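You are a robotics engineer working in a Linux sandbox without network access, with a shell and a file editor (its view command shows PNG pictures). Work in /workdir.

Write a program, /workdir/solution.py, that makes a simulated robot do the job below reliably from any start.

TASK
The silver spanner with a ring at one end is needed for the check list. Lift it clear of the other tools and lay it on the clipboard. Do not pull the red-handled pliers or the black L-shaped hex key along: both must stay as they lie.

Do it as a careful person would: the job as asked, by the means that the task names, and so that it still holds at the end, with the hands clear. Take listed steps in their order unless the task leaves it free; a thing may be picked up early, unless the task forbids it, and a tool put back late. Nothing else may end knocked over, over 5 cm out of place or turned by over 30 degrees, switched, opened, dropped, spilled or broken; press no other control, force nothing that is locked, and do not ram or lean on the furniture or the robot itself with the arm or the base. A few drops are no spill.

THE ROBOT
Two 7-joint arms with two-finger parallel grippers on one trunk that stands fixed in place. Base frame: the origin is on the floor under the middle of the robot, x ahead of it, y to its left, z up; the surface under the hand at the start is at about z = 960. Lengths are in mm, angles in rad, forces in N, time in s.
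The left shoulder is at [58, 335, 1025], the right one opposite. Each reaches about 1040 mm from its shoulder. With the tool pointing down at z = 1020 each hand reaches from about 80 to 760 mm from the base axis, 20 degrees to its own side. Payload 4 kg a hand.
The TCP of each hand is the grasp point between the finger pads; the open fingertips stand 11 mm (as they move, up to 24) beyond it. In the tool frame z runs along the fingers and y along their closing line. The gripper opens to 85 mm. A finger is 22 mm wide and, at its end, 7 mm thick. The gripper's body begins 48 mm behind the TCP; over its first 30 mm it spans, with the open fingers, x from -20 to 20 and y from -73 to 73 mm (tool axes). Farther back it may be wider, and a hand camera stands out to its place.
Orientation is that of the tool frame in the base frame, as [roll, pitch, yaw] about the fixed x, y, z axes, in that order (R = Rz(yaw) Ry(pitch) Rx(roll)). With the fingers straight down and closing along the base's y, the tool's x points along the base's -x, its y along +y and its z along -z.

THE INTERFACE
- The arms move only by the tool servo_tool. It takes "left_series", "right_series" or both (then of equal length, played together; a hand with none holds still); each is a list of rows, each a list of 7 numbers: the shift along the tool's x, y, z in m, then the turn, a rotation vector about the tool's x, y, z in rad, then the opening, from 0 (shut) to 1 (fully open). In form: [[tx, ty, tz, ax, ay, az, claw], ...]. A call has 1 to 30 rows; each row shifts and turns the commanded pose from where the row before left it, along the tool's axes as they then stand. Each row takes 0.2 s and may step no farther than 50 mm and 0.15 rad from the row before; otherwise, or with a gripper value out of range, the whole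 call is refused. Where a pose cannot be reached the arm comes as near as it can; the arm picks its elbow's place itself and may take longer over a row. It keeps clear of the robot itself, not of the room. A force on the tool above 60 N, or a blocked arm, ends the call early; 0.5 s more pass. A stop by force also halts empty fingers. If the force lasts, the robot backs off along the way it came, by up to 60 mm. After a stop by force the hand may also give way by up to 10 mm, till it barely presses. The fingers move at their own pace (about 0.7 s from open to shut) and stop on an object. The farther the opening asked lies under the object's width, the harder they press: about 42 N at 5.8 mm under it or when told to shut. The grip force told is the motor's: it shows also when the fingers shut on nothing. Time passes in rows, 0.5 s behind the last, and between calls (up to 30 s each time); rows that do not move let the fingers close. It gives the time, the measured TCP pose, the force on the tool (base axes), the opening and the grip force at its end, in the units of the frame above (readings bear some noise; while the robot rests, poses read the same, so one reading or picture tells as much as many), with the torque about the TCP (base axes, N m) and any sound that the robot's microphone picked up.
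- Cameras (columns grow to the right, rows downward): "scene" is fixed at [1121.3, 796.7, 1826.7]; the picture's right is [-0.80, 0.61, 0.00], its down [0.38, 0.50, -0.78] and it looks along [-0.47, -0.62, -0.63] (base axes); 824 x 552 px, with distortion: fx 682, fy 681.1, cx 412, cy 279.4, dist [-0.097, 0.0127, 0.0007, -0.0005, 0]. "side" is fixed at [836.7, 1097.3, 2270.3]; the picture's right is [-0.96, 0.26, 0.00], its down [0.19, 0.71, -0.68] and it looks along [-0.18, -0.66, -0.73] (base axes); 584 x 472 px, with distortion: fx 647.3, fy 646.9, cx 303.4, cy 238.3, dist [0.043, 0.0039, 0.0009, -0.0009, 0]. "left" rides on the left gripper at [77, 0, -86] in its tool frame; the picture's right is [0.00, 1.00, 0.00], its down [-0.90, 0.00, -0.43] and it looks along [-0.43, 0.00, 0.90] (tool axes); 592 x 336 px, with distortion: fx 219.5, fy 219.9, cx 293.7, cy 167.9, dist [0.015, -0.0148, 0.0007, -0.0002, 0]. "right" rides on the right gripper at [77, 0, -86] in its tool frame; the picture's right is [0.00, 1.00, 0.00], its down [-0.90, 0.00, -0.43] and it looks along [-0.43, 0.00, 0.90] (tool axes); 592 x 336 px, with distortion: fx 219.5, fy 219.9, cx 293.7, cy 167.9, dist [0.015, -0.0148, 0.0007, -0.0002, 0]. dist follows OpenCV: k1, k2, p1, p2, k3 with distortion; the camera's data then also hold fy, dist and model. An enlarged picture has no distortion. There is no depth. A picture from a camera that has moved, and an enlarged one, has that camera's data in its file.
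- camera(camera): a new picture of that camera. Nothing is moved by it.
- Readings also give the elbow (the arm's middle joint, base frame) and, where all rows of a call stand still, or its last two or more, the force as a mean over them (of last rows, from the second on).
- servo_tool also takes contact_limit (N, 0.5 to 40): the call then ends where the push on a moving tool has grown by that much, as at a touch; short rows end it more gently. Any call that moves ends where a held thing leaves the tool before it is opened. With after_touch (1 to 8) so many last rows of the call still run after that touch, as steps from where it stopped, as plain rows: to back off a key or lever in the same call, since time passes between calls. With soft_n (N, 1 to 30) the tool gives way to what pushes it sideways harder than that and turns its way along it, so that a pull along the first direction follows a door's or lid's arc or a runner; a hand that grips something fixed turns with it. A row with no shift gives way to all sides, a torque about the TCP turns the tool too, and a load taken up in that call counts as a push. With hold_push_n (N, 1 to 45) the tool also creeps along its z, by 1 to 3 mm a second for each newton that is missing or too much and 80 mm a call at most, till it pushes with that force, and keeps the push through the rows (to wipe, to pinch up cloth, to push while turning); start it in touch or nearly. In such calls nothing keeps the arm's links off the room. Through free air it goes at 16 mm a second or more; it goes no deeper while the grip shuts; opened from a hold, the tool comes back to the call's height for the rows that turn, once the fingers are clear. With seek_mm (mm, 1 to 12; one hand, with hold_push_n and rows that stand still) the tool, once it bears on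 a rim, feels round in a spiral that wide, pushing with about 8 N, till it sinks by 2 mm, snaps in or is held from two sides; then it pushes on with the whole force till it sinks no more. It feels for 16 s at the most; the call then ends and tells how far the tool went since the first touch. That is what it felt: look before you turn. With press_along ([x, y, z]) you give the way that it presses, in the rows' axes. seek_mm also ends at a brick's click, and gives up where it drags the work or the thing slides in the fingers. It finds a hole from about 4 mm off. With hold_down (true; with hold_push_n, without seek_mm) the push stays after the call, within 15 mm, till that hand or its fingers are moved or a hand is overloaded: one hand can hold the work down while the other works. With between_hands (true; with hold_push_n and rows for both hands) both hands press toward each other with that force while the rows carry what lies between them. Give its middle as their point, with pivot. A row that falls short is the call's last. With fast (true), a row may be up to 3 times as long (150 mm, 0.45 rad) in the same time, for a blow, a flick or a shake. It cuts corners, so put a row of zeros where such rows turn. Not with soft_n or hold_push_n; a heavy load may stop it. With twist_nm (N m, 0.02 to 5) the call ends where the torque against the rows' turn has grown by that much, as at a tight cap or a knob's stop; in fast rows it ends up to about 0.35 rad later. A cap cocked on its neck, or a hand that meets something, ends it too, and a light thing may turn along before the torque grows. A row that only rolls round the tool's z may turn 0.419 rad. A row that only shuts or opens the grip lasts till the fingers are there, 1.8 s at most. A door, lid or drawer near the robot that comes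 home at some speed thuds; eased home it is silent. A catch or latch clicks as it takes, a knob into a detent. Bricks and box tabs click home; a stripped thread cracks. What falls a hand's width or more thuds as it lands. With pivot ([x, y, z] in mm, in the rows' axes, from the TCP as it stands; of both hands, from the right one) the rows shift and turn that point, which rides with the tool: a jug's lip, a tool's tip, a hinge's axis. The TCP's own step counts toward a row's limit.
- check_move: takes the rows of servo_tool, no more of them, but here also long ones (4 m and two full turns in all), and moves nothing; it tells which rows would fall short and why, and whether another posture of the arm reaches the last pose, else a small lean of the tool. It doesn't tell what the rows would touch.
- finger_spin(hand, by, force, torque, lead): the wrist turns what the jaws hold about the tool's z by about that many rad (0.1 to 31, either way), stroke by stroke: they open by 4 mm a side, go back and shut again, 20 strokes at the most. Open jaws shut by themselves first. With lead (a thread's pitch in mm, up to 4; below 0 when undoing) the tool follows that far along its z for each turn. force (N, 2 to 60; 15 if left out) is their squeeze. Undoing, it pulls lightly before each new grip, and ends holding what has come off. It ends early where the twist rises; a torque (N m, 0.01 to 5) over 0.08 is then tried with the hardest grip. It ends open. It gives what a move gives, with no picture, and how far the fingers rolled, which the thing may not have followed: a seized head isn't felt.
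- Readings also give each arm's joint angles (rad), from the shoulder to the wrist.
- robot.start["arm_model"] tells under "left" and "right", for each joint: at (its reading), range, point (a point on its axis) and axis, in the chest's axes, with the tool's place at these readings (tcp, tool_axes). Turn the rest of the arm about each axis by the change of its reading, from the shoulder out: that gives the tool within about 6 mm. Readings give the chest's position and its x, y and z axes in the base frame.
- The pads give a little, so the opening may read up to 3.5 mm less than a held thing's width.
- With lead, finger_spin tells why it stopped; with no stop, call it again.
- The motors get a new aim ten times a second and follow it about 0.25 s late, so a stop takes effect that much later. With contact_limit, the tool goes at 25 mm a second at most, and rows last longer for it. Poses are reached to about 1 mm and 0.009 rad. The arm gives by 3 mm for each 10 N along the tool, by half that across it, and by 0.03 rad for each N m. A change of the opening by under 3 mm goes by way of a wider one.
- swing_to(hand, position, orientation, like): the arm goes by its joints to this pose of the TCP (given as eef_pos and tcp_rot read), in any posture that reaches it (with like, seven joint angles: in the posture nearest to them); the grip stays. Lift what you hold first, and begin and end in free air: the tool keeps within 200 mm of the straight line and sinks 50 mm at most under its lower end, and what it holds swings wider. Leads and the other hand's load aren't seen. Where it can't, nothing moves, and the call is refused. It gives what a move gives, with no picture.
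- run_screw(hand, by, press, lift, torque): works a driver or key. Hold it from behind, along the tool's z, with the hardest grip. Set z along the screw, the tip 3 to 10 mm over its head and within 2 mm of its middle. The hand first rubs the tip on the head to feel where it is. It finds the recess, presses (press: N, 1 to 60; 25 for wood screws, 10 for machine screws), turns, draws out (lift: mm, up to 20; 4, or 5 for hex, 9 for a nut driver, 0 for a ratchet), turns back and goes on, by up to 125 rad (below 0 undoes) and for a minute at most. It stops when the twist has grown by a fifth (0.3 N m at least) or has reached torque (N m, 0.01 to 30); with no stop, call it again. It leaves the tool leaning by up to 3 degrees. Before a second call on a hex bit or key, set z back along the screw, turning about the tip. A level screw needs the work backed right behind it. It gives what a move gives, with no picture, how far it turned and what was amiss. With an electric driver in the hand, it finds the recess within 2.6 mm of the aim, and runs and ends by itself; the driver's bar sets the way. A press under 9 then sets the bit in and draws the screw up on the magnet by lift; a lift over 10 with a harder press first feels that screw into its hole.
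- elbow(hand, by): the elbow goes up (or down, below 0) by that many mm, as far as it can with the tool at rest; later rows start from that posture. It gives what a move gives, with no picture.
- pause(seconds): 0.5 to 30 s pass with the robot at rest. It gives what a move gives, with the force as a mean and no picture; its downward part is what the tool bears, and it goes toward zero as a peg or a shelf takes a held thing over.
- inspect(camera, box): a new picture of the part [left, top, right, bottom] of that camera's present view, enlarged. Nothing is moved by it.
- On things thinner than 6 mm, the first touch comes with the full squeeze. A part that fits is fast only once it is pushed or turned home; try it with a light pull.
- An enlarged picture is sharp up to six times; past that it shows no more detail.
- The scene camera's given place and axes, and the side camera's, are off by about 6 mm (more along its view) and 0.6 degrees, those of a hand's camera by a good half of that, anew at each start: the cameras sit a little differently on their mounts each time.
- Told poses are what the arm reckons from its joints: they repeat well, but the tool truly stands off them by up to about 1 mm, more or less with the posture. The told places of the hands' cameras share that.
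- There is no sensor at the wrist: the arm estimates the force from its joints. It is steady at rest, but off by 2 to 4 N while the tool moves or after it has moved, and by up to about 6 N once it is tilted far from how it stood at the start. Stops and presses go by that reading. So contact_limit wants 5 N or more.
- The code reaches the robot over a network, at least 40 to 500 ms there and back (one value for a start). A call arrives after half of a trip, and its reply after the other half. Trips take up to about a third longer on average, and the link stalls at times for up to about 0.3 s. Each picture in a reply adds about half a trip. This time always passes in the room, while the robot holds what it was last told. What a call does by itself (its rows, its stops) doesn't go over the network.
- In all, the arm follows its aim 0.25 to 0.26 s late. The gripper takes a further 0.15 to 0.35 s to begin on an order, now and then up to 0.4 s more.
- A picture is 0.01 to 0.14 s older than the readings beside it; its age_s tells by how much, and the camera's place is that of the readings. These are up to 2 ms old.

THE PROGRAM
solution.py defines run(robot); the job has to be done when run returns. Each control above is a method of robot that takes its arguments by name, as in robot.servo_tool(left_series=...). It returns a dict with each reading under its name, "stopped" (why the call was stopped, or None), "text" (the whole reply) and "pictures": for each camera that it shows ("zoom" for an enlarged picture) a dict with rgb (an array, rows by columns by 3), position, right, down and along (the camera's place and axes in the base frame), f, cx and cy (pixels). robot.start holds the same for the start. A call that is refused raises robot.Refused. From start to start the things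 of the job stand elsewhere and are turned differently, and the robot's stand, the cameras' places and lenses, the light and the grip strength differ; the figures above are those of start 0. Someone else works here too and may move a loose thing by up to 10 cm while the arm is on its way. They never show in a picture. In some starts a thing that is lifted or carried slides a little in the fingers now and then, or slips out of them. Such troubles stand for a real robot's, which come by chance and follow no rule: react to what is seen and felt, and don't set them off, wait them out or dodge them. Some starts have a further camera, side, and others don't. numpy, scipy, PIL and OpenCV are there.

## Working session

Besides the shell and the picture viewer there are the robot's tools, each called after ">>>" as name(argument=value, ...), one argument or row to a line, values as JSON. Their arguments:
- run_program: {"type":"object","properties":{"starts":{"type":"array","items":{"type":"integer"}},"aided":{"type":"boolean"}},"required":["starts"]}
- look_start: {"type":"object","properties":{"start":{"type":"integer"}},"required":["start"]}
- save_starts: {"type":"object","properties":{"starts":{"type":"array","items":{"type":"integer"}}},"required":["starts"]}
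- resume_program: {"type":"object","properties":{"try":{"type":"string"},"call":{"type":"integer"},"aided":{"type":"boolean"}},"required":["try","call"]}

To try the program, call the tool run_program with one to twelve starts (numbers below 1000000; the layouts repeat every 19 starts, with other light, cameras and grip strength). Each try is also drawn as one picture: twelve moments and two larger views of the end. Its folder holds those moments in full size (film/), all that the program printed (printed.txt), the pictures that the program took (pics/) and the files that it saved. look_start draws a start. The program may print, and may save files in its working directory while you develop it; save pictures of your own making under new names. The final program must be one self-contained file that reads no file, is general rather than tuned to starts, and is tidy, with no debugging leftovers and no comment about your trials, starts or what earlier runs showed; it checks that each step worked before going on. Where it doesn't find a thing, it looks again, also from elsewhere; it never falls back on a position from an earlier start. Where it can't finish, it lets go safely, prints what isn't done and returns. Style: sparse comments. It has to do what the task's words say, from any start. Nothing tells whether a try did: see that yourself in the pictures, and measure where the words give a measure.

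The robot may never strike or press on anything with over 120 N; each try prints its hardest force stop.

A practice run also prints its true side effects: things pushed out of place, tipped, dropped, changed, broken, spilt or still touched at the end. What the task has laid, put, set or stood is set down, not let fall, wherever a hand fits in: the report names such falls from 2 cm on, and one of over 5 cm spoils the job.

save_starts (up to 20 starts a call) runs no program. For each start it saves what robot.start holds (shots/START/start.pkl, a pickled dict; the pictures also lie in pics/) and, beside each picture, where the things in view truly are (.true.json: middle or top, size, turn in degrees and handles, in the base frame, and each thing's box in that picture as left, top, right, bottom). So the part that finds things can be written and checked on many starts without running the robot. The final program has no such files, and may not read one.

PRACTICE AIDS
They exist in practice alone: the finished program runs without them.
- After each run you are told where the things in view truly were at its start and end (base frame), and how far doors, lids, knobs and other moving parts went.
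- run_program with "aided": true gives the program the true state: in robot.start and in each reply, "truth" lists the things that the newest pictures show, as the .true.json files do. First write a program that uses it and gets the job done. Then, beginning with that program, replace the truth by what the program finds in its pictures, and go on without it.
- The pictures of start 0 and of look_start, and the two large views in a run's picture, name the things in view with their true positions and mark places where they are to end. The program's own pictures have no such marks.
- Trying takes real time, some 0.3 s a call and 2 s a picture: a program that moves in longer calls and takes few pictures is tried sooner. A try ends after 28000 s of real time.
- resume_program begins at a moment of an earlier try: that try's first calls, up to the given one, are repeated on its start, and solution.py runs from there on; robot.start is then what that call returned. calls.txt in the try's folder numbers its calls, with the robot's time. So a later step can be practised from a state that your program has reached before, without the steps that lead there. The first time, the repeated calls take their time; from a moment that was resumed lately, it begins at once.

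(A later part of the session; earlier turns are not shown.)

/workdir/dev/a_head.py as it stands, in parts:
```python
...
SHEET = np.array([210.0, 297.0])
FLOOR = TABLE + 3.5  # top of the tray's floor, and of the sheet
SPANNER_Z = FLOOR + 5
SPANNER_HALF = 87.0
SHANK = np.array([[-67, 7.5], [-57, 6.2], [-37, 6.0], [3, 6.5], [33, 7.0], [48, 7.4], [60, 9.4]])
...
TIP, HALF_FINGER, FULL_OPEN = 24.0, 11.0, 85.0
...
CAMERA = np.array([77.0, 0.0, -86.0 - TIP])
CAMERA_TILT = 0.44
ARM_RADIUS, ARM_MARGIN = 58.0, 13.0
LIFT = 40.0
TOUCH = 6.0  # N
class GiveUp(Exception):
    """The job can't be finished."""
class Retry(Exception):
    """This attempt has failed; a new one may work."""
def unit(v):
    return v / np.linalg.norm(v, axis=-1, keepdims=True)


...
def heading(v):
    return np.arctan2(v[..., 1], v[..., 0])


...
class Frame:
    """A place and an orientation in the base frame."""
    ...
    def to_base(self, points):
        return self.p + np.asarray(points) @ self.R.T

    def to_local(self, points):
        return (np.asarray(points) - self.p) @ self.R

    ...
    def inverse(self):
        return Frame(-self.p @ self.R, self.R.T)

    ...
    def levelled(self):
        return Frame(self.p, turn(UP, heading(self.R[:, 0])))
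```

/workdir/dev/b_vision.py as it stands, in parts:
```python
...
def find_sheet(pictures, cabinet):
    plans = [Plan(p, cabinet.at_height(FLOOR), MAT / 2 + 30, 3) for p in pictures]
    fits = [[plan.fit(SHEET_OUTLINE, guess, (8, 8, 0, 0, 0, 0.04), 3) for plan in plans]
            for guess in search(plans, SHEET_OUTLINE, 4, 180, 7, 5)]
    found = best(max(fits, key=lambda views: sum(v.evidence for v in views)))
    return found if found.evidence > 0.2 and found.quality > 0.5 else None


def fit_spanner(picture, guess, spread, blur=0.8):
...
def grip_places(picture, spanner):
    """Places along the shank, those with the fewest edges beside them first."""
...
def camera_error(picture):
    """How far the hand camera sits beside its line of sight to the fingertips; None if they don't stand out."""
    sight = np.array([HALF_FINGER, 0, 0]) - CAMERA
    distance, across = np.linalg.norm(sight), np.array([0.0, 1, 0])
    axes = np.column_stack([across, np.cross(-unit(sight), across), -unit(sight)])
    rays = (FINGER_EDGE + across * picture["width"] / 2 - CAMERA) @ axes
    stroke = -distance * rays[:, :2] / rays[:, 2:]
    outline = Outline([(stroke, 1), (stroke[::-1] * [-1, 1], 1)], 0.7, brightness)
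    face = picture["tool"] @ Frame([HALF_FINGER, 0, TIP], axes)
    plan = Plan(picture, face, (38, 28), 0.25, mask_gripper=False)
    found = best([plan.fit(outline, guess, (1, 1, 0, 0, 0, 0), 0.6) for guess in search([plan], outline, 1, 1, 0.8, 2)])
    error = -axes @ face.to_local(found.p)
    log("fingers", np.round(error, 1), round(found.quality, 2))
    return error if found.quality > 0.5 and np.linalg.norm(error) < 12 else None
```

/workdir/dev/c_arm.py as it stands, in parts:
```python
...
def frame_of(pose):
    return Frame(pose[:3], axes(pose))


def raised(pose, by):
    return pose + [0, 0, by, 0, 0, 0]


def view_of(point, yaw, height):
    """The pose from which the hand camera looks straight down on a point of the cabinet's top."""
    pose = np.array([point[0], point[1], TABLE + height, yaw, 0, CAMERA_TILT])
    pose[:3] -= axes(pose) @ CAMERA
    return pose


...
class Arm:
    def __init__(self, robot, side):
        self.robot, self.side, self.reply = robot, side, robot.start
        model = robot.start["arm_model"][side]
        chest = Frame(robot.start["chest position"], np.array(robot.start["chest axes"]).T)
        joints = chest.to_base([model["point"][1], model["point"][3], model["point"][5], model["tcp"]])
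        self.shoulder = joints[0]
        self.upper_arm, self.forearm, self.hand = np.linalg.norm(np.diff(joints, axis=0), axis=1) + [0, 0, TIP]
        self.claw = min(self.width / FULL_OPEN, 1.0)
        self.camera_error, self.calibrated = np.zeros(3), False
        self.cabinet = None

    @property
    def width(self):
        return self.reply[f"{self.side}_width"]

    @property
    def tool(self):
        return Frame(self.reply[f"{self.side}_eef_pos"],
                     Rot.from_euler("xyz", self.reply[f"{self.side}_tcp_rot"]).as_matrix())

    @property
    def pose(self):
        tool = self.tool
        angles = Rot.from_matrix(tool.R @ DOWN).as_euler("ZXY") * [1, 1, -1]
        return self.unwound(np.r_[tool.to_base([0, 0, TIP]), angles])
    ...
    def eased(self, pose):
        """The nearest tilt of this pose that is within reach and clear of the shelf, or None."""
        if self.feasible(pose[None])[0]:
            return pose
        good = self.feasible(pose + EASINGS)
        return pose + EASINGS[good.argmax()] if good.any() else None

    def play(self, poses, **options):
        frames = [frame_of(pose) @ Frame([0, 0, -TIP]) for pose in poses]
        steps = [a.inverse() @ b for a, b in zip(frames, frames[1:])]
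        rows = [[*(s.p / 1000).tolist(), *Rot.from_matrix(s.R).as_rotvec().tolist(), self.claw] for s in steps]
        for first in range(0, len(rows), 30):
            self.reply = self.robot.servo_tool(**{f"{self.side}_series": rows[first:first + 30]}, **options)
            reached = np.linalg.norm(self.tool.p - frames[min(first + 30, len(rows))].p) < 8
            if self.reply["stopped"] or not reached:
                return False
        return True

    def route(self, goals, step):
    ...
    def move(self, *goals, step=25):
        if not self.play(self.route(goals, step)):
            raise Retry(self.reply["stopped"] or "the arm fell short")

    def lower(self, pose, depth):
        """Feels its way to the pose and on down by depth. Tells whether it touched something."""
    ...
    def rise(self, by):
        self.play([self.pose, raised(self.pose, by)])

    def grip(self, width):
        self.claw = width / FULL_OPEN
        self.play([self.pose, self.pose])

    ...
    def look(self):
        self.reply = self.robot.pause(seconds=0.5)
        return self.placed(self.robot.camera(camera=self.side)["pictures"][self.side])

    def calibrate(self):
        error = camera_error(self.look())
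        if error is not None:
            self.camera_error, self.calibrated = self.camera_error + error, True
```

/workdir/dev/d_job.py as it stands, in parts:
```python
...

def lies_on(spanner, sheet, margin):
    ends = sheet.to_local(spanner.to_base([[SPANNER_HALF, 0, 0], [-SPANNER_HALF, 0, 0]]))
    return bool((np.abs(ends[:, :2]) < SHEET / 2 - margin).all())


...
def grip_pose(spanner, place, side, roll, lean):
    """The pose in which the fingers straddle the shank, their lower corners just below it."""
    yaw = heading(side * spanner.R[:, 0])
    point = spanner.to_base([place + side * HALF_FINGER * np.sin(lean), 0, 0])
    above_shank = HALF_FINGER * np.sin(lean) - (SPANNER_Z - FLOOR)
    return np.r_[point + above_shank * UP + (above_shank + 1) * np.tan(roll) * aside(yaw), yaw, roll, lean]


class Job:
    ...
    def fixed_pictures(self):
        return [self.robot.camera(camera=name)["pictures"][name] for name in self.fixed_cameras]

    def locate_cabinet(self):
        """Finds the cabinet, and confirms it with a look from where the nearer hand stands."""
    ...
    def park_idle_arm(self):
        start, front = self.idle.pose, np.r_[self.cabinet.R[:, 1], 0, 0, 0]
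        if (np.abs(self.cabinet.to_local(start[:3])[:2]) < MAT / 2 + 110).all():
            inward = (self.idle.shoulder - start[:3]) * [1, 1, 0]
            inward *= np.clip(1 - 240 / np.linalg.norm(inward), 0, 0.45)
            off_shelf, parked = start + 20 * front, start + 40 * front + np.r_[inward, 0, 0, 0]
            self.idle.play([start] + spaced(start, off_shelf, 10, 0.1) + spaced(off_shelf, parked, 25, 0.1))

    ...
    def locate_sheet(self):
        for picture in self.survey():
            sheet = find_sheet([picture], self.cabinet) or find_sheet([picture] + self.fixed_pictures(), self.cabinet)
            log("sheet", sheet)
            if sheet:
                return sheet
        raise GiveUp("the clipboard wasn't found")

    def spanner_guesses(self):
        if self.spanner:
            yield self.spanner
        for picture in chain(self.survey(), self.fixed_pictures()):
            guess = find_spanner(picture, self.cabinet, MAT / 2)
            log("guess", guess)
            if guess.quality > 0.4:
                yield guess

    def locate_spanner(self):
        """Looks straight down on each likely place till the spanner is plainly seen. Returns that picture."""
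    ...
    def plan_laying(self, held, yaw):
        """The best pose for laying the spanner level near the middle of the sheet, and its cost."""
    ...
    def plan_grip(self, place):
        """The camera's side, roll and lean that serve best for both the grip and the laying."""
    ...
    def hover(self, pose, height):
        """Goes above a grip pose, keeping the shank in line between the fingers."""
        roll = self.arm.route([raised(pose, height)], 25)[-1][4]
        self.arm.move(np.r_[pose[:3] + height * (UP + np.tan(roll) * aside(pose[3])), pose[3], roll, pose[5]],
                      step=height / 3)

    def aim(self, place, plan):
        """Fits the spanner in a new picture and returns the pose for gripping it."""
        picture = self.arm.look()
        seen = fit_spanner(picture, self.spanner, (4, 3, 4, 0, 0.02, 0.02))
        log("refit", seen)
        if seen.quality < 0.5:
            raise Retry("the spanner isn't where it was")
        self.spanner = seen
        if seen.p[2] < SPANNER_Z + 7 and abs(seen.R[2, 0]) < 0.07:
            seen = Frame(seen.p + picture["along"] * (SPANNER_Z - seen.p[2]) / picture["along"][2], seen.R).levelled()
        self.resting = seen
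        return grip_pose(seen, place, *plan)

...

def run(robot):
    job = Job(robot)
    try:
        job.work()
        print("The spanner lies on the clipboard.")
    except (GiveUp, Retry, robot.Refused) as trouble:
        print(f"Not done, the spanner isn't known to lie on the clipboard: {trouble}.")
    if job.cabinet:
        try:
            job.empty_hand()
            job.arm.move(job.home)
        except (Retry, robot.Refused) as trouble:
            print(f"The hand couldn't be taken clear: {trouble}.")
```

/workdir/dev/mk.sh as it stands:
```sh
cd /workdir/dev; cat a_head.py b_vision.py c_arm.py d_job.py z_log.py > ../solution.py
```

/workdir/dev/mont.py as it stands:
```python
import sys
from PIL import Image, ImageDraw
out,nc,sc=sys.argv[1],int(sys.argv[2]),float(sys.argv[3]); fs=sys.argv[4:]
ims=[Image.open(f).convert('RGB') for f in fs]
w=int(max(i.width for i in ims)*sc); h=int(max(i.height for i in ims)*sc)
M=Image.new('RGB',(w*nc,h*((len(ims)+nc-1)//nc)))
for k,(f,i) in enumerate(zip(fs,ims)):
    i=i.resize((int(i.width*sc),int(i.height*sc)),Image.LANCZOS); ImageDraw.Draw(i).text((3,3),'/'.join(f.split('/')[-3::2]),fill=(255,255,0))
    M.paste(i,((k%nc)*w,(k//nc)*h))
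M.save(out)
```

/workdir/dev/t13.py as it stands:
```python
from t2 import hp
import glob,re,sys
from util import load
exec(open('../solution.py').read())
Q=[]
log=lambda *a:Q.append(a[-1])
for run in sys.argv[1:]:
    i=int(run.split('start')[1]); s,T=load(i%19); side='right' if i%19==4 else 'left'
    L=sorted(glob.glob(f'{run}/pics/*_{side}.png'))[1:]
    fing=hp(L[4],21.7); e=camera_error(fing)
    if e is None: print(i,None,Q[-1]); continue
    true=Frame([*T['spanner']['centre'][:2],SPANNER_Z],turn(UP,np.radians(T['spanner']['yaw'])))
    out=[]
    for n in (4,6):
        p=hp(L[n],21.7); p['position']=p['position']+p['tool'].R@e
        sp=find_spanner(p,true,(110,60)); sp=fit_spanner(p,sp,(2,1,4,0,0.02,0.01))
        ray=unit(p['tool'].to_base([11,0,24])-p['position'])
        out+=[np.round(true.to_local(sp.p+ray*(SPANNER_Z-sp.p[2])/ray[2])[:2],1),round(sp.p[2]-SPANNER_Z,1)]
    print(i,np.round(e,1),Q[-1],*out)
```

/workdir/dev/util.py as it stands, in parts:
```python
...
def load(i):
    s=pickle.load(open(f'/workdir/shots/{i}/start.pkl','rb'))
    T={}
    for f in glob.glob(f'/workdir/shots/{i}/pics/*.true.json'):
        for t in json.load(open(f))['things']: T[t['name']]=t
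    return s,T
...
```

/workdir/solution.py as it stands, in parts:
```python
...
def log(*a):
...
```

View /workdir/start0/pics/000_scene.png

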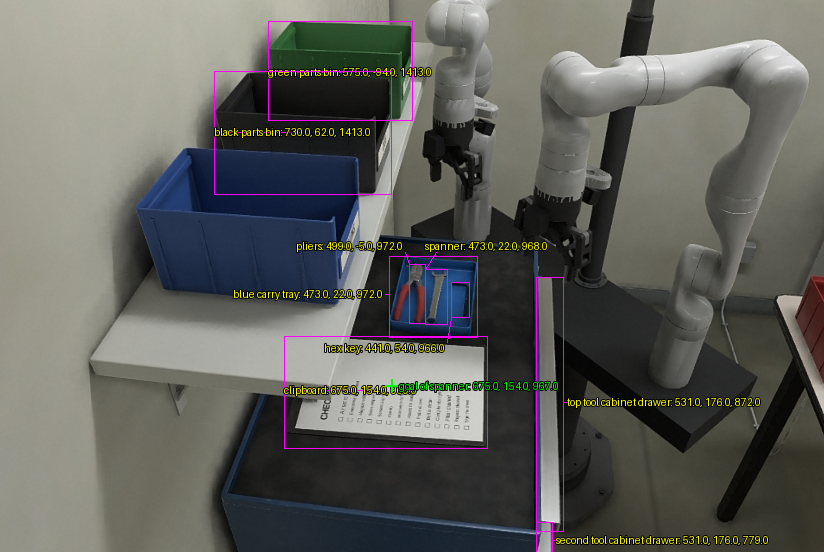

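```bash
cd /workdir/runs && for s in 2 6 9; do echo "=== $s"; cat 011_start$s/printed.txt; cat 011_start$s/log.txt | cut -c1-230 | head -70; done
```

```text
=== 2
Trying again: stopped in row 10 (left hand): the held thing left the tool; the commanded pose is now the measured one.
Trying again: the spanner slipped out of the fingers.
The spanner lies on the clipboard.
cabinet (598.9 107.7 960.0 y45.3 p0.00)
cabinet (600.8 107.7 960.0 y45.4 p0.00)
sheet (735.0 240.5 963.5 y-146.5 p0.00 e0.40 q0.78 s0.69)
guess (488.9 5.7 968.6 y-134.9 p-0.03 e0.54 q0.74 s1.00)
look (486.8 8.1 971.5 y-135.3 p0.01 e0.57 q0.77 s1.00)
plan 1 0.03 0.52 place 30.0
fingers 0 -0.5 -4.3 0.58 ray -4.0
refit (487.5 10.0 973.4 y-135.1 p0.02 e0.37 q0.76 s0.66)
refit (487.3 10.3 973.7 y-135.2 p0.03 e0.32 q0.73 s0.60)
touch True 1.03 -0.25 0.78 -0 0 -0
width 14.4
held 14.4 (488.5 8.1 1008.1 y-135.0 p0.00) (489.4 7.0 1011.2 y-135.9 p0.01 e0.18 q0.67 s0.38) (489.9 7.0 1007.3 y-136.7 p0.12 e0.19 q0.70 s0.37)
lay 734.91 205.49 971.04 -1.57 0 0.52
look (518.7 34.6 974.2 y-137.8 p0.02 e0.41 q0.68 s0.85)
look (520.4 36.9 983.8 y-137.8 p-0.01 e0.54 q0.74 s1.00)
plan 1 0.03 0.61 place 38.0
refit (519.3 37.5 983.3 y-138.0 p-0.02 e0.34 q0.76 s0.61)
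refit (519.4 37.6 983.4 y-137.3 p-0.02 e0.30 q0.73 s0.56)
touch False 0.21 0.31 -6.69 -0 0 0
width 14.8
held 14.8 (519.2 38.8 1023.8 y-137.2 p-0.02) (519.4 38.5 1023.0 y-137.0 p-0.02 e0.14 q0.65 s0.32) (518.8 38.5 1024.8 y-136.6 p-0.07 e0.14 q0.65 s0.32)
lay 733.16 196.47 969.99 -1.61 0 0.63
held 14.8 (734.7 240.5 1015.9 y-92.3 p-0.00) (734.9 239.9 1014.6 y-92.2 p-0.01 e0.14 q0.65 s0.32) (735.0 239.4 1016.1 y-92.1 p-0.05 e0.15 q0.66 s0.32)
sheet (735.0 229.2 963.5 y-146.9 p0.00 e0.54 q0.74 s1.00)
down True 0.17 -0.1 10.22 -0 0.01 -0 0.0
down True -0.24 -0.03 5.85 0 -0 0 0.0
look (735.6 237.3 972.7 y-92.6 p0.02 e0.51 q0.71 s1.00)
plan 1 0.03 0.35 place -11.0
refit (735.0 237.4 976.6 y-92.7 p-0.00 e0.44 q0.64 s1.00)
refit (735.3 237.1 974.6 y-92.4 p-0.00 e0.47 q0.67 s1.00)
touch True 0.12 0.05 0.8 0 -0.01 0
width 13.3
held 13.3 (736.0 237.1 1008.1 y-92.5 p-0.00) (736.7 235.1 1010.0 y-94.1 p0.01 e0.26 q0.68 s0.55) (735.1 235.8 1010.4 y-93.1 p0.03 e0.24 q0.68 s0.49)
lay 733.45 236.04 969.05 -1.35 0 0.35
held 13.3 (736.1 229.8 1008.4 y-77.6 p-0.00) (737.6 228.2 1010.7 y-79.2 p0.01 e0.28 q0.70 s0.55) (736.1 228.5 1010.6 y-78.1 p0.04 e0.25 q0.70 s0.49)
sheet (725.4 225.0 963.5 y-146.7 p0.00 e0.55 q0.75 s1.00)
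down True -1.03 -0.31 0.52 -0 -0 0 13.3
look (734.5 229.8 975.8 y-77.9 p0.00 e0.48 q0.68 s1.00)
check (739.8 223.9 963.5 y-143.9 p0.00 e0.31 q0.81 s0.51)
=== 6
Trying again: the fingers didn't get round the spanner alone.
Not done, the spanner isn't known to lie on the clipboard: stopped in row 1 (left hand): the held thing left the tool; the commanded pose is now the measured one.
cabinet (607.5 107.6 960.0 y44.4 p0.00)
cabinet (607.9 107.8 960.0 y44.7 p0.00)
sheet (654.2 179.6 963.5 y144.7 p0.00 e0.58 q0.78 s1.00)
guess (381.0 9.6 968.6 y-135.6 p-0.05 e0.52 q0.72 s1.00)
look (376.6 6.0 964.4 y-135.6 p0.04 e0.43 q0.63 s1.00)
plan 1 0 0 place 30.0
fingers 0 1.9 -7.7 0.71 ray -3.0
refit (375.6 7.8 977.0 y-136.0 p0.03 e0.60 q0.81 s0.97)
refit (375.0 8.3 977.9 y-135.8 p0.03 e0.61 q0.83 s0.96)
touch False 0.21 -0.23 -7.62 -0 -0 0.01
width 0.0
=== 9
Trying again: the fingers didn't get round the spanner alone.
Trying again: the fingers didn't get round the spanner alone.
Trying again: the fingers didn't get round the spanner alone.
Trying again: the fingers didn't get round the spanner alone.
Trying again: the fingers didn't get round the spanner alone.
Trying again: the fingers didn't get round the spanner alone.
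The spanner lies on the clipboard.
cabinet (597.1 109.4 960.0 y44.5 p0.00)
cabinet (598.7 108.2 960.0 y44.5 p0.00)
sheet (674.3 185.4 963.5 y-146.9 p0.00 e0.43 q0.79 s0.72)
guess (395.9 92.8 966.7 y-135.8 p-0.01 e0.48 q0.68 s1.00)
look (391.8 98.1 968.9 y-135.7 p0.01 e0.54 q0.74 s1.00)
plan 1 0 0 place 30.0
fingers -0 -2 -11.3 0.53 ray -10.0
refit (392.5 95.7 982.8 y-135.6 p0.01 e0.62 q0.83 s0.97)
refit (392.6 95.9 982.4 y-135.8 p0.02 e0.57 q0.88 s0.84)
touch False 0.07 -0.09 -7.12 0 0 -0
width 0.0
look (396.9 100.0 979.4 y-135.7 p0.01 e0.53 q0.73 s1.00)
plan 1 0 0 place 28.0
refit (392.8 96.0 981.4 y-135.6 p0.02 e0.64 q0.84 s1.00)
refit (392.8 96.0 982.8 y-135.9 p0.02 e0.56 q0.89 s0.82)
touch False 0.87 0.15 -7.29 -0 -0 -0.01
width 0.0
look (396.6 99.6 979.2 y-135.8 p0.02 e0.52 q0.72 s1.00)
plan 1 0 0 place 26.0
refit (393.0 96.0 982.1 y-135.8 p0.03 e0.64 q0.84 s1.00)
refit (392.2 95.8 983.8 y-135.6 p0.02 e0.60 q0.88 s0.87)
touch False 1.37 -0.38 -7.64 0 0 -0
width 0.0
look (396.8 99.9 979.4 y-135.7 p0.02 e0.55 q0.75 s1.00)
plan 1 0 0 place 25.0
refit (392.7 96.1 982.1 y-135.6 p0.02 e0.64 q0.84 s0.99)
refit (392.6 95.8 982.5 y-135.8 p0.03 e0.61 q0.87 s0.90)
touch False -0.34 -0.57 -6.87 0 0 0
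width 0.0
look (396.7 99.7 979.1 y-135.7 p0.02 e0.52 q0.72 s1.00)
plan 1 0 0 place 23.0
refit (393.0 96.2 981.8 y-135.7 p0.02 e0.64 q0.84 s1.00)
refit (392.4 95.6 982.9 y-135.7 p0.02 e0.61 q0.87 s0.92)
touch False 0.72 0.8 -7.48 -0 -0.01 -0
width 0.0
look (396.8 100.0 979.4 y-135.6 p0.02 e0.52 q0.72 s1.00)
plan 1 0 0 place 22.0
refit (392.9 95.9 982.2 y-135.7 p0.03 e0.64 q0.84 s1.00)
refit (392.5 95.7 982.9 y-135.7 p0.03 e0.63 q0.86 s0.96)
touch False -0.1 -0.22 -6.11 -0 -0 -0
width 0.0
look (396.3 99.9 978.8 y-135.7 p0.01 e0.52 q0.72 s1.00)
plan 1 0 0.26 place 20.0
refit (395.4 98.2 980.8 y-135.7 p0.03 e0.57 q0.80 s0.95)
refit (394.9 98.2 977.4 y-135.3 p0.05 e0.45 q0.84 s0.70)
touch False 0.15 -0.21 -7.35 -0 0 -0
width 13.7
held 13.7 (394.4 98.3 1017.0 y-135.3 p0.05) (394.8 97.9 1014.6 y-136.3 p0.06 e0.24 q0.80 s0.41) (394.5 98.0 1011.3 y-136.2 p0.17 e0.25 q0.81 s0.42)
lay 660.7 176.12 965.8 -1.84 0.07 0.21
held 13.7 (666.0 197.8 1013.4 y-105.5 p0.00) (666.9 198.3 1010.4 y-106.4 p0.01 e0.17 q0.60 s0.41) (666.9 198.4 1009.4 y-106.5 p0.02 e0.17 q0.61 s0.41)
sheet (669.5 183.4 963.5 y-147.5 p0.00 e0.56 q0.76 s1.00)
down True 0.72 0.1 3.89 0 -0 0 13.7
look (667.7 199.3 977.2 y-105.6 p-0.00 e0.45 q0.65 s1.00)
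check (675.9 176.7 963.5 y-144.6 p0.00 e0.27 q0.66 s0.59)
```

```bash
cd /workdir/dev && python3 t13.py ../runs/010_* ../runs/011_*; cat ../runs/011_start2/calls.txt | cut -c1-200 | head -100
```

```text
10 [-0.  -0.6 -0. ] 0.58 [ 0.3 -0.8] -7.1 [-0.2 -1.5] -6.2
17 [1.1 0.7 0.6] 0.67 [-0.5 -1. ] 0.2 [ 3.3 -1.4] -12.2
4 [ 2.5 -0.4  1.5] 0.65 [-1.5 -0.7] 1.3 [-0.5 -1. ] -1.5
0 None 0.5
1 [-0.  -2.4 -0. ] 0.81 [-1.5 -1. ] 1.6 [-1.6 -1.2] 1.6
2 [ 1.  -0.6  0.6] 0.64 [ 0.3 -0.8] 1.2 [ 2.2 -1.1] -12.3
5 [0.8 4.6 0.5] 0.81 [0.  1.4] 0.1 [0.4 2.3] -0.8
6 [-0.9  2.1 -0.5] 0.75 [-2.6  0. ] 1.4 [-2.8 -0.4] 1.9
7 [-0.2 -2.1 -0.1] 0.82 [-0.8  0.8] 1.9 [-0.9  0.6] 1.6
8 [-1.1  2.4 -0.6] 0.63 [ 0.9 -1.3] 7.2 [ 1.2 -1.3] 6.6
9 [-2.6 -2.3 -1.6] 0.8 [-0.6 -0.5] 4.3 [-0.6 -0.4] 4.8
1 8.7 s swing_to
2 9.9 s pause
3 10.2 s camera
4 15.1 s servo_tool
5 17.2 s servo_tool
6 18.4 s pause
7 18.7 s camera
8 19.3 s camera
9 19.6 s camera
10 20.7 s servo_tool
11 21.9 s pause
12 22.1 s camera
13 27.5 s servo_tool
14 28.8 s pause
15 29.0 s camera
16 31.8 s servo_tool
17 33.2 s servo_tool
18 34.4 s pause
19 34.7 s camera
20 36.2 s pause
21 36.4 s camera
22 38.5 s servo_tool
23 39.8 s pause
24 40.0 s camera
25 41.3 s servo_tool
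26 46.0 s servo_tool
27 46.9 s servo_tool
28 48.2 s servo_tool
29 50.1 s servo_tool
30 51.4 s pause
31 51.6 s camera
32 54.5 s servo_tool
33 55.6 s servo_tool
34 57.5 s servo_tool
35 58.6 s servo_tool
36 59.9 s pause
37 60.1 s camera
38 62.2 s servo_tool
39 63.5 s pause
40 63.7 s camera
41 66.6 s servo_tool
42 67.9 s servo_tool
43 69.1 s pause
44 69.4 s camera
45 71.5 s servo_tool
46 72.7 s pause
47 72.9 s camera
48 74.4 s servo_tool
49 79.7 s servo_tool
50 80.7 s servo_tool
51 82.0 s servo_tool
52 83.9 s servo_tool
53 85.1 s pause
54 85.4 s camera
55 91.6 s servo_tool
56 92.9 s pause
57 93.1 s camera
58 93.5 s camera
59 93.9 s camera
60 98.6 s servo_tool
61 101.2 s servo_tool
62 102.2 s servo_tool
63 104.2 s servo_tool
64 106.1 s servo_tool
65 107.6 s servo_tool
66 108.8 s pause
67 109.0 s camera
68 112.0 s servo_tool
69 113.2 s servo_tool
70 114.5 s pause
71 114.7 s camera
72 116.7 s servo_tool
73 117.9 s pause
74 118.2 s camera
75 119.8 s servo_tool
76 125.2 s servo_tool
77 126.2 s servo_tool
78 127.5 s servo_tool
79 129.5 s servo_tool
80 130.7 s pause
81 130.9 s camera
82 133.3 s servo_tool
83 134.6 s pause
84 134.8 s camera
85 135.4 s camera
86 135.8 s camera
87 143.3 s servo_tool
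88 144.3 s servo_tool
89 145.9 s servo_tool
90 147.8 s servo_tool
91 150.0 s servo_tool
92 151.1 s servo_tool
93 152.3 s pause
94 152.5 s camera
95 157.4 s servo_tool
```

```bash
cd /workdir/dev && L=""; for s in 011_start0 010_start10 011_start8 011_start5; do f=$(ls ../runs/$s/pics/*_left.png | sed -n 6p); L="$L $f"; done; python3 mont.py /tmp/m.png 2 1.3 $L; python3 - <<'E'
from util import load
import numpy as np
for i in range(19):
    s,T=load(i)
    print(i,[ (k,np.round(T[k]['centre'],0).tolist(),round(T[k]['yaw'])) for k in ('spanner','clipboard') if k in T])
E
```

```text
0 [('spanner', [473.0, 22.0, 968.0], -135), ('clipboard', [675.0, 154.0, 969.0], -133)]
1 [('spanner', [465.0, 30.0, 968.0], -135), ('clipboard', [668.0, 240.0, 969.0], -139)]
2 [('spanner', [487.0, 8.0, 968.0], -135), ('clipboard', [734.0, 235.0, 969.0], 33)]
3 [('spanner', [411.0, 84.0, 968.0], -135), ('clipboard', [665.0, 254.0, 969.0], 135)]
4 [('spanner', [768.0, -293.0, 968.0], -45), ('clipboard', [642.0, 37.0, 969.0], -40)]
5 [('spanner', [457.0, 160.0, 968.0], -135), ('clipboard', [733.0, 316.0, 969.0], 6)]
6 [('spanner', [376.0, 8.0, 968.0], -135), ('clipboard', [653.0, 182.0, 969.0], -35)]
7 [('spanner', [428.0, 61.0, 968.0], -135), ('clipboard', [671.0, 272.0, 969.0], 140)]
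8 [('spanner', [403.0, 92.0, 968.0], -135), ('clipboard', [658.0, 226.0, 969.0], -128)]
9 [('spanner', [397.0, 98.0, 968.0], -135), ('clipboard', [670.0, 193.0, 969.0], 33)]
10 [('spanner', [494.0, 1.0, 968.0], -135), ('clipboard', [695.0, 209.0, 969.0], -164)]
11 [('spanner', [491.0, 4.0, 968.0], -135), ('clipboard', [750.0, 206.0, 969.0], -122)]
12 [('spanner', [399.0, 166.0, 968.0], -135), ('clipboard', [673.0, 347.0, 969.0], 135)]
13 [('spanner', [486.0, 8.0, 968.0], -135), ('clipboard', [654.0, 207.0, 969.0], 40)]
14 [('spanner', [416.0, 49.0, 968.0], -135), ('clipboard', [705.0, 183.0, 969.0], -116)]
15 [('spanner', [389.0, 21.0, 968.0], -135), ('clipboard', [673.0, 211.0, 969.0], 169)]
16 [('spanner', [485.0, 10.0, 968.0], -135), ('clipboard', [670.0, 249.0, 969.0], -140)]
17 [('spanner', [401.0, 165.0, 968.0], -135), ('clipboard', [734.0, 263.0, 969.0], -141)]
18 [('spanner', [376.0, 8.0, 968.0], -135), ('clipboard', [689.0, 232.0, 969.0], 135)]
```

View /tmp/m.png

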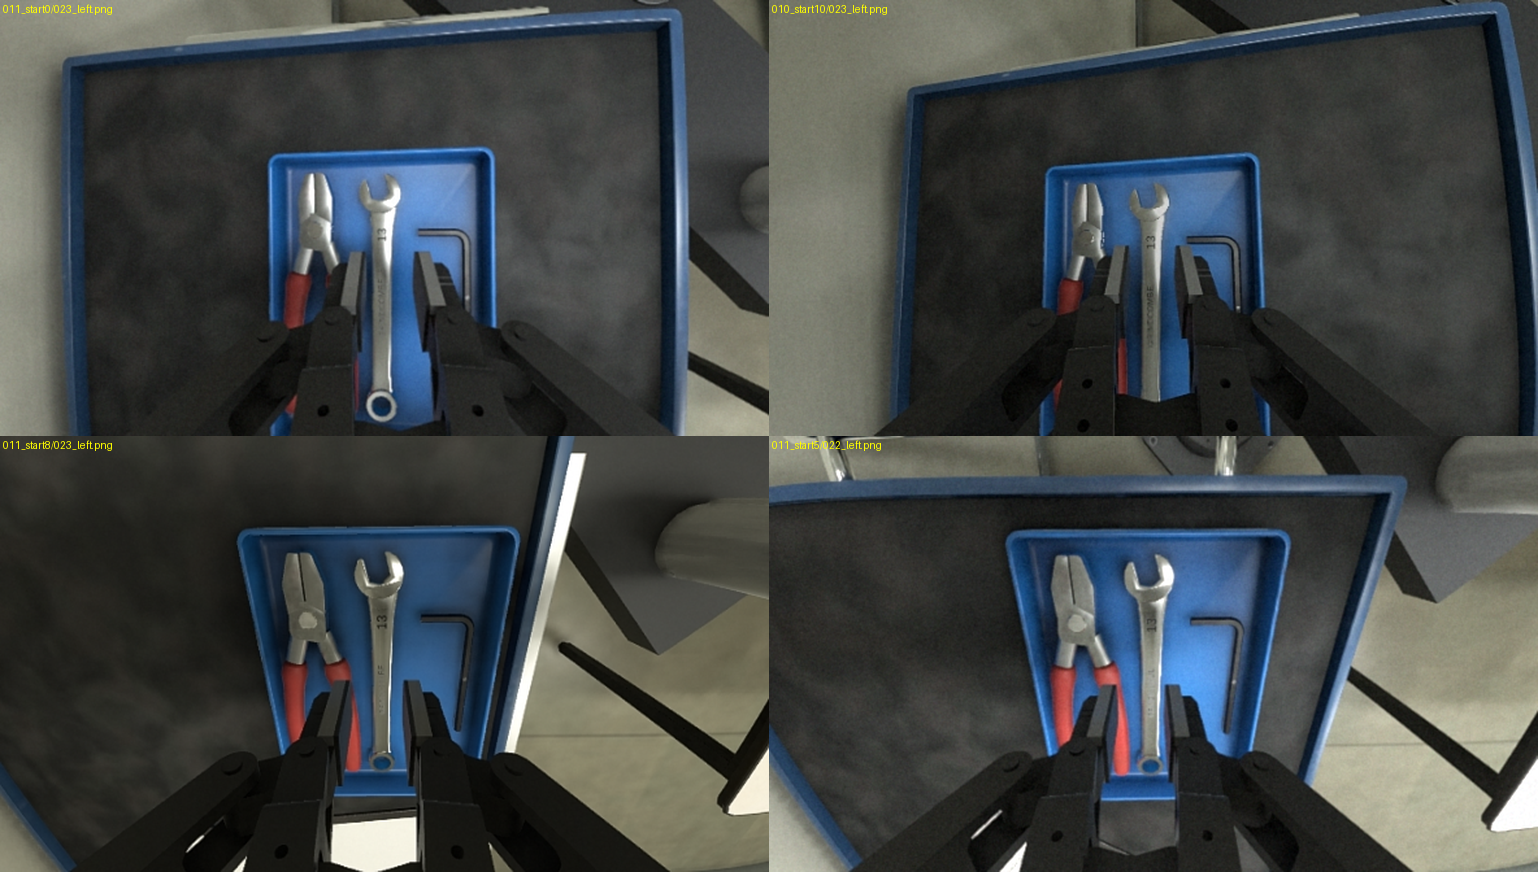

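```bash
cd /workdir/dev && cp -r /workdir/dev /tmp/dev_bak1 && python3 - <<'E'
import re
s=open('c_arm.py').read()
s=s.replace("""        self.camera_error, self.calibrated = np.zeros(3), False
""","""        self.camera_error = np.zeros(3)
""")
i=s.index("\n    def calibrate(self):")
s=s[:i]+"\n"
s=s.replace("""            if self.reply["stopped"] or not reached:
                return False
""","""            if self.reply["stopped"] or not reached:
                log("stop", self.reply["stopped"], reached, np.round(self.reply[f"{self.side}_force"], 1))
                return False
""")
open('c_arm.py','w').write(s)

s=open('d_job.py').read()
s=s.replace("""    def spanner_guesses(self):""","""    def calibrate_camera(self):
        \"\"\"Measures the hand camera's error from the fingertips, seen against the white sheet.\"\"\"
        arm, front = self.arm, self.cabinet.R[:, 1]
        arm.grip(22)
        for shift in (30, -20, 60):
            view = view_of(self.sheet.p + shift * front, heading(-front), 230)
            if arm.eased(view) is not None:
                arm.move(view)
                error = camera_error(arm.look())
                if error is not None:
                    arm.camera_error = error
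                    return

    def spanner_guesses(self):""")
a=s.index("    def aim(self, place, plan):")
b=s.index("def run(robot):")
s=s[:a]+'''    def aim(self):
        """Fits the spanner in a new picture. If it lies flat, its known height corrects the camera's distance."""
        arm = self.arm
        seen = fit_spanner(arm.look(), self.spanner, (4, 3, 4, 0, 0.02, 0.02))
        log("refit", seen)
        if seen.quality < 0.5:
            raise Retry("the spanner isn't where it was")
        excess = seen.p[2] - SPANNER_Z
        if excess < (14 if self.source is None else 6) and abs(seen.R[2, 0]) < 0.07:
            shift = -excess * SIGHT / (arm.tool.R @ SIGHT)[2]
            arm.camera_error = arm.camera_error + shift
            seen = Frame(seen.p + arm.tool.R @ shift, seen.R).levelled()
        self.spanner = seen

    def close_round(self, pose, shank):
        """Feels down to a grip pose and shuts the fingers. Tells whether they hold the spanner alone."""
        arm = self.arm
        arm.move(raised(pose, 24), step=4)
        for _ in range(2):
            touched = arm.lower(raised(pose, 8), 16)
            log("touch", touched, np.round(arm.pose - pose, 2))
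            if arm.pose[2] < pose[2] + 3.2 + 12 * abs(arm.pose[4]):
                if touched:
                    arm.rise(0.8)
                arm.grip(0)
                seen = fit_spanner(arm.look(), self.spanner, (3, 2, 2, 0, 0.015, 0.02))
                log("width", arm.width, seen)
                return abs(arm.width - shank) < 4 and seen.quality > 0.35
        return False

    def pick_up(self, picture):
        arm = self.arm
        place = min(grip_places(picture, self.spanner), key=lambda x: sum(
            np.linalg.norm(self.spanner.to_base([x, 0, 0]) - failed) < 8 for failed in self.failed_places))
        plan = self.plan_grip(place)
        shank = 2 * np.interp(place, *SHANK.T)
        arm.grip(shank + 8 + 3 * (len(self.failed_places) % 3))
        for height in (70, 30):
            self.hover(grip_pose(self.spanner, place, *plan), height)
            self.aim()
        if not self.close_round(grip_pose(self.spanner, place, *plan), shank):
            self.failed_places.append(self.spanner.to_base([place, 0, 0]))
            raise Retry("the fingers didn't get round the spanner alone")
        self.source = arm.pose
        self.held = frame_of(arm.pose).inverse() @ self.spanner
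        self.held.p[1] = 0
        self.carry(raised(arm.pose, LIFT), step=8)

    def carry(self, *goals, step=15):
        """Moves the spanner, then looks how it lies in the fingers."""
        arm = self.arm
        arm.move(*goals, step=step)
        picture, tips = arm.look(), frame_of(arm.pose)
        if not arm.holding:
            raise Retry("the spanner slipped out of the fingers")
        same = fit_spanner(picture, tips @ self.held, (3, 1, 2, 0, 0.015, 0.01))
        slid = fit_spanner(picture, tips @ self.held, (12, 1, 4, 0, 0.15, 0.01))
        log("held", arm.width, tips @ self.held, same, slid)
        if slid.quality > 0.45 and slid.evidence > same.evidence + 0.04:
            self.held = tips.inverse() @ slid
        return picture

    def take_to_sheet(self):
        """Carries the spanner till it hangs level over the sheet as last seen. Returns the pose for laying it."""
        arm = self.arm
        for leg in range(5):
            pose, _ = self.plan_laying(self.held, arm.pose[3])
            if pose is None:
                raise Retry("the clipboard is out of reach with this grip")
            log("lay", np.round(pose, 2))
            above, lane = raised(pose, LIFT), []
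            if leg == 0:
                # Leaving along its own length, the spanner never hangs over the other tools.
                along = self.spanner.levelled().R[:, 0]
                lane = [np.r_[arm.pose[:3] + along * np.clip((above[:3] - arm.pose[:3]) @ along, -140, 140),
                              arm.pose[3:5], above[5]]]
            picture = self.carry(*lane, above)
            sheet = find_sheet([picture] + self.fixed_pictures(), self.cabinet)
            log("sheet", sheet)
            self.sheet = sheet or self.sheet
            planned = frame_of(pose) @ self.held
            if lies_on(planned, self.sheet, 6, 60) and abs(planned.R[2, 0]) < 0.06:
                return pose
        raise Retry("the spanner couldn't be brought over the clipboard")

    def set_down(self, pose):
        arm = self.arm
        for _ in range(3):
            touched = arm.lower(raised(pose, 8), 22)
            log("down", touched, np.round(arm.pose - pose, 2), arm.width)
            if arm.pose[2] < pose[2] + 8 or not arm.holding:
                break
        if not arm.holding and arm.pose[2] > pose[2] + 15:
            raise Retry("the spanner slipped out of the fingers")
        arm.rise(1 + 4 * abs(np.sin(pose[4])))
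        self.let_go()

    def let_go(self):
        """Opens the fingers a little, lifts them above the things and only then opens them wide."""
        arm = self.arm
        if self.held is not None:
            self.spanner, self.held = frame_of(arm.pose) @ self.held, None
        if arm.claw == 0:
            arm.grip(arm.width + 7)
        if arm.pose[2] < FLOOR + 55:
            arm.move(raised(arm.pose, FLOOR + 60 - arm.pose[2]), step=10)
        if arm.claw < 1:
            arm.grip(FULL_OPEN)

    def empty_hand(self):
        """Puts a spanner that is still held back where it was, and opens the hand above the things."""
        if self.held is not None and self.arm.holding:
            self.arm.move(raised(self.source, LIFT), step=15)
            self.set_down(self.source)
        else:
            self.let_go()

    def work(self):
        self.locate_cabinet()
        self.park_idle_arm()
        self.sheet = self.locate_sheet()
        self.calibrate_camera()
        laid = False
        for _ in range(10):
            try:
                self.empty_hand()
                picture = self.locate_spanner()
                if laid:
                    self.sheet = find_sheet([picture], self.cabinet) or self.locate_sheet()
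                    log("check", self.sheet)
                    if lies_on(self.spanner, self.sheet, 0, 85):
                        return
                    laid = False
                    raise Retry("the spanner doesn't lie well on the clipboard")
                self.pick_up(picture)
                self.set_down(self.take_to_sheet())
                laid = True
            except Retry as trouble:
                print(f"Trying again: {trouble}.")
        raise GiveUp("too many attempts failed")

    def withdraw(self):
        for _ in range(3):
            try:
                self.empty_hand()
                self.arm.move(self.home)
                return
            except (Retry, self.robot.Refused) as trouble:
                print(f"The hand isn't clear yet: {trouble}.")


def run(robot):
    job = Job(robot)
    try:
        job.work()
        print("The spanner lies on the clipboard.")
    except (GiveUp, Retry, robot.Refused) as trouble:
        print(f"Not done, the spanner isn't known to lie on the clipboard: {trouble}.")
    if job.cabinet:
        job.withdraw()
'''
s=s.replace('''def lies_on(spanner, sheet, margin):
    ends = sheet.to_local(spanner.to_base([[SPANNER_HALF, 0, 0], [-SPANNER_HALF, 0, 0]]))
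    return bool((np.abs(ends[:, :2]) < SHEET / 2 - margin).all())
''','''def lies_on(spanner, sheet, margin, off_centre):
    ends = sheet.to_local(spanner.to_base([[SPANNER_HALF, 0, 0], [-SPANNER_HALF, 0, 0]]))[:, :2]
    return (np.abs(ends) < SHEET / 2 - margin).all() and np.linalg.norm(ends.mean(axis=0)) < off_centre
''')
open('d_job.py','w').write(s)

s=open('c_arm.py').read()
s=s.replace('''    @property
    def tool(self):''','''    @property
    def holding(self):
        return self.claw == 0 and self.width > 8

    @property
    def tool(self):''')
open('c_arm.py','w').write(s)

s=open('a_head.py').read()
s=s.replace("CAMERA_TILT = 0.44\n","CAMERA_TILT = 0.44\nSIGHT = [HALF_FINGER, 0, 0] - CAMERA\n")
open('a_head.py','w').write(s)
s=open('b_vision.py').read()
s=s.replace('''    sight = np.array([HALF_FINGER, 0, 0]) - CAMERA
    distance, across = np.linalg.norm(sight), np.array([0.0, 1, 0])
    axes = np.column_stack([across, np.cross(-unit(sight), across), -unit(sight)])
''','''    distance, across = np.linalg.norm(SIGHT), np.array([0.0, 1, 0])
    axes = np.column_stack([across, np.cross(-unit(SIGHT), across), -unit(SIGHT)])
''')
open('b_vision.py','w').write(s)
E
sh mk.sh; cd ..; python3 -c "import solution"; python3 -m pyflakes solution.py 2>/dev/null; tail -25 dev/c_arm.py
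```

```text
        self.play([self.pose, raised(self.pose, by)])

    def grip(self, width):
        self.claw = width / FULL_OPEN
        self.play([self.pose, self.pose])

    def swing(self, pose):
        """Goes to the pose by the joints, which leaves the elbow up and the wrist unwound."""
        tool = frame_of(pose) @ Frame([0, 0, -TIP])
        like = [-heading(pose[:3] - self.shoulder), 0.1, 0, 1.4, 0, 1.5, -self.twist(pose)]
        try:
            self.reply = self.robot.swing_to(hand=self.side, position=tool.p.tolist(), like=[float(q) for q in like],
                                             orientation=Rot.from_matrix(tool.R).as_euler("xyz").tolist())
        except self.robot.Refused:
            self.play([self.pose] + spaced(self.pose, self.unwound(pose), 25, 0.1))

    def placed(self, picture):
        """A picture of the hand camera, with the camera's place taken from the fingers' own."""
        position = self.tool.to_base(CAMERA + [0, 0, TIP] + self.camera_error)
        return dict(picture, position=position, tool=self.tool, width=self.width)

    def look(self):
        self.reply = self.robot.pause(seconds=0.5)
        return self.placed(self.robot.camera(camera=self.side)["pictures"][self.side])
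```

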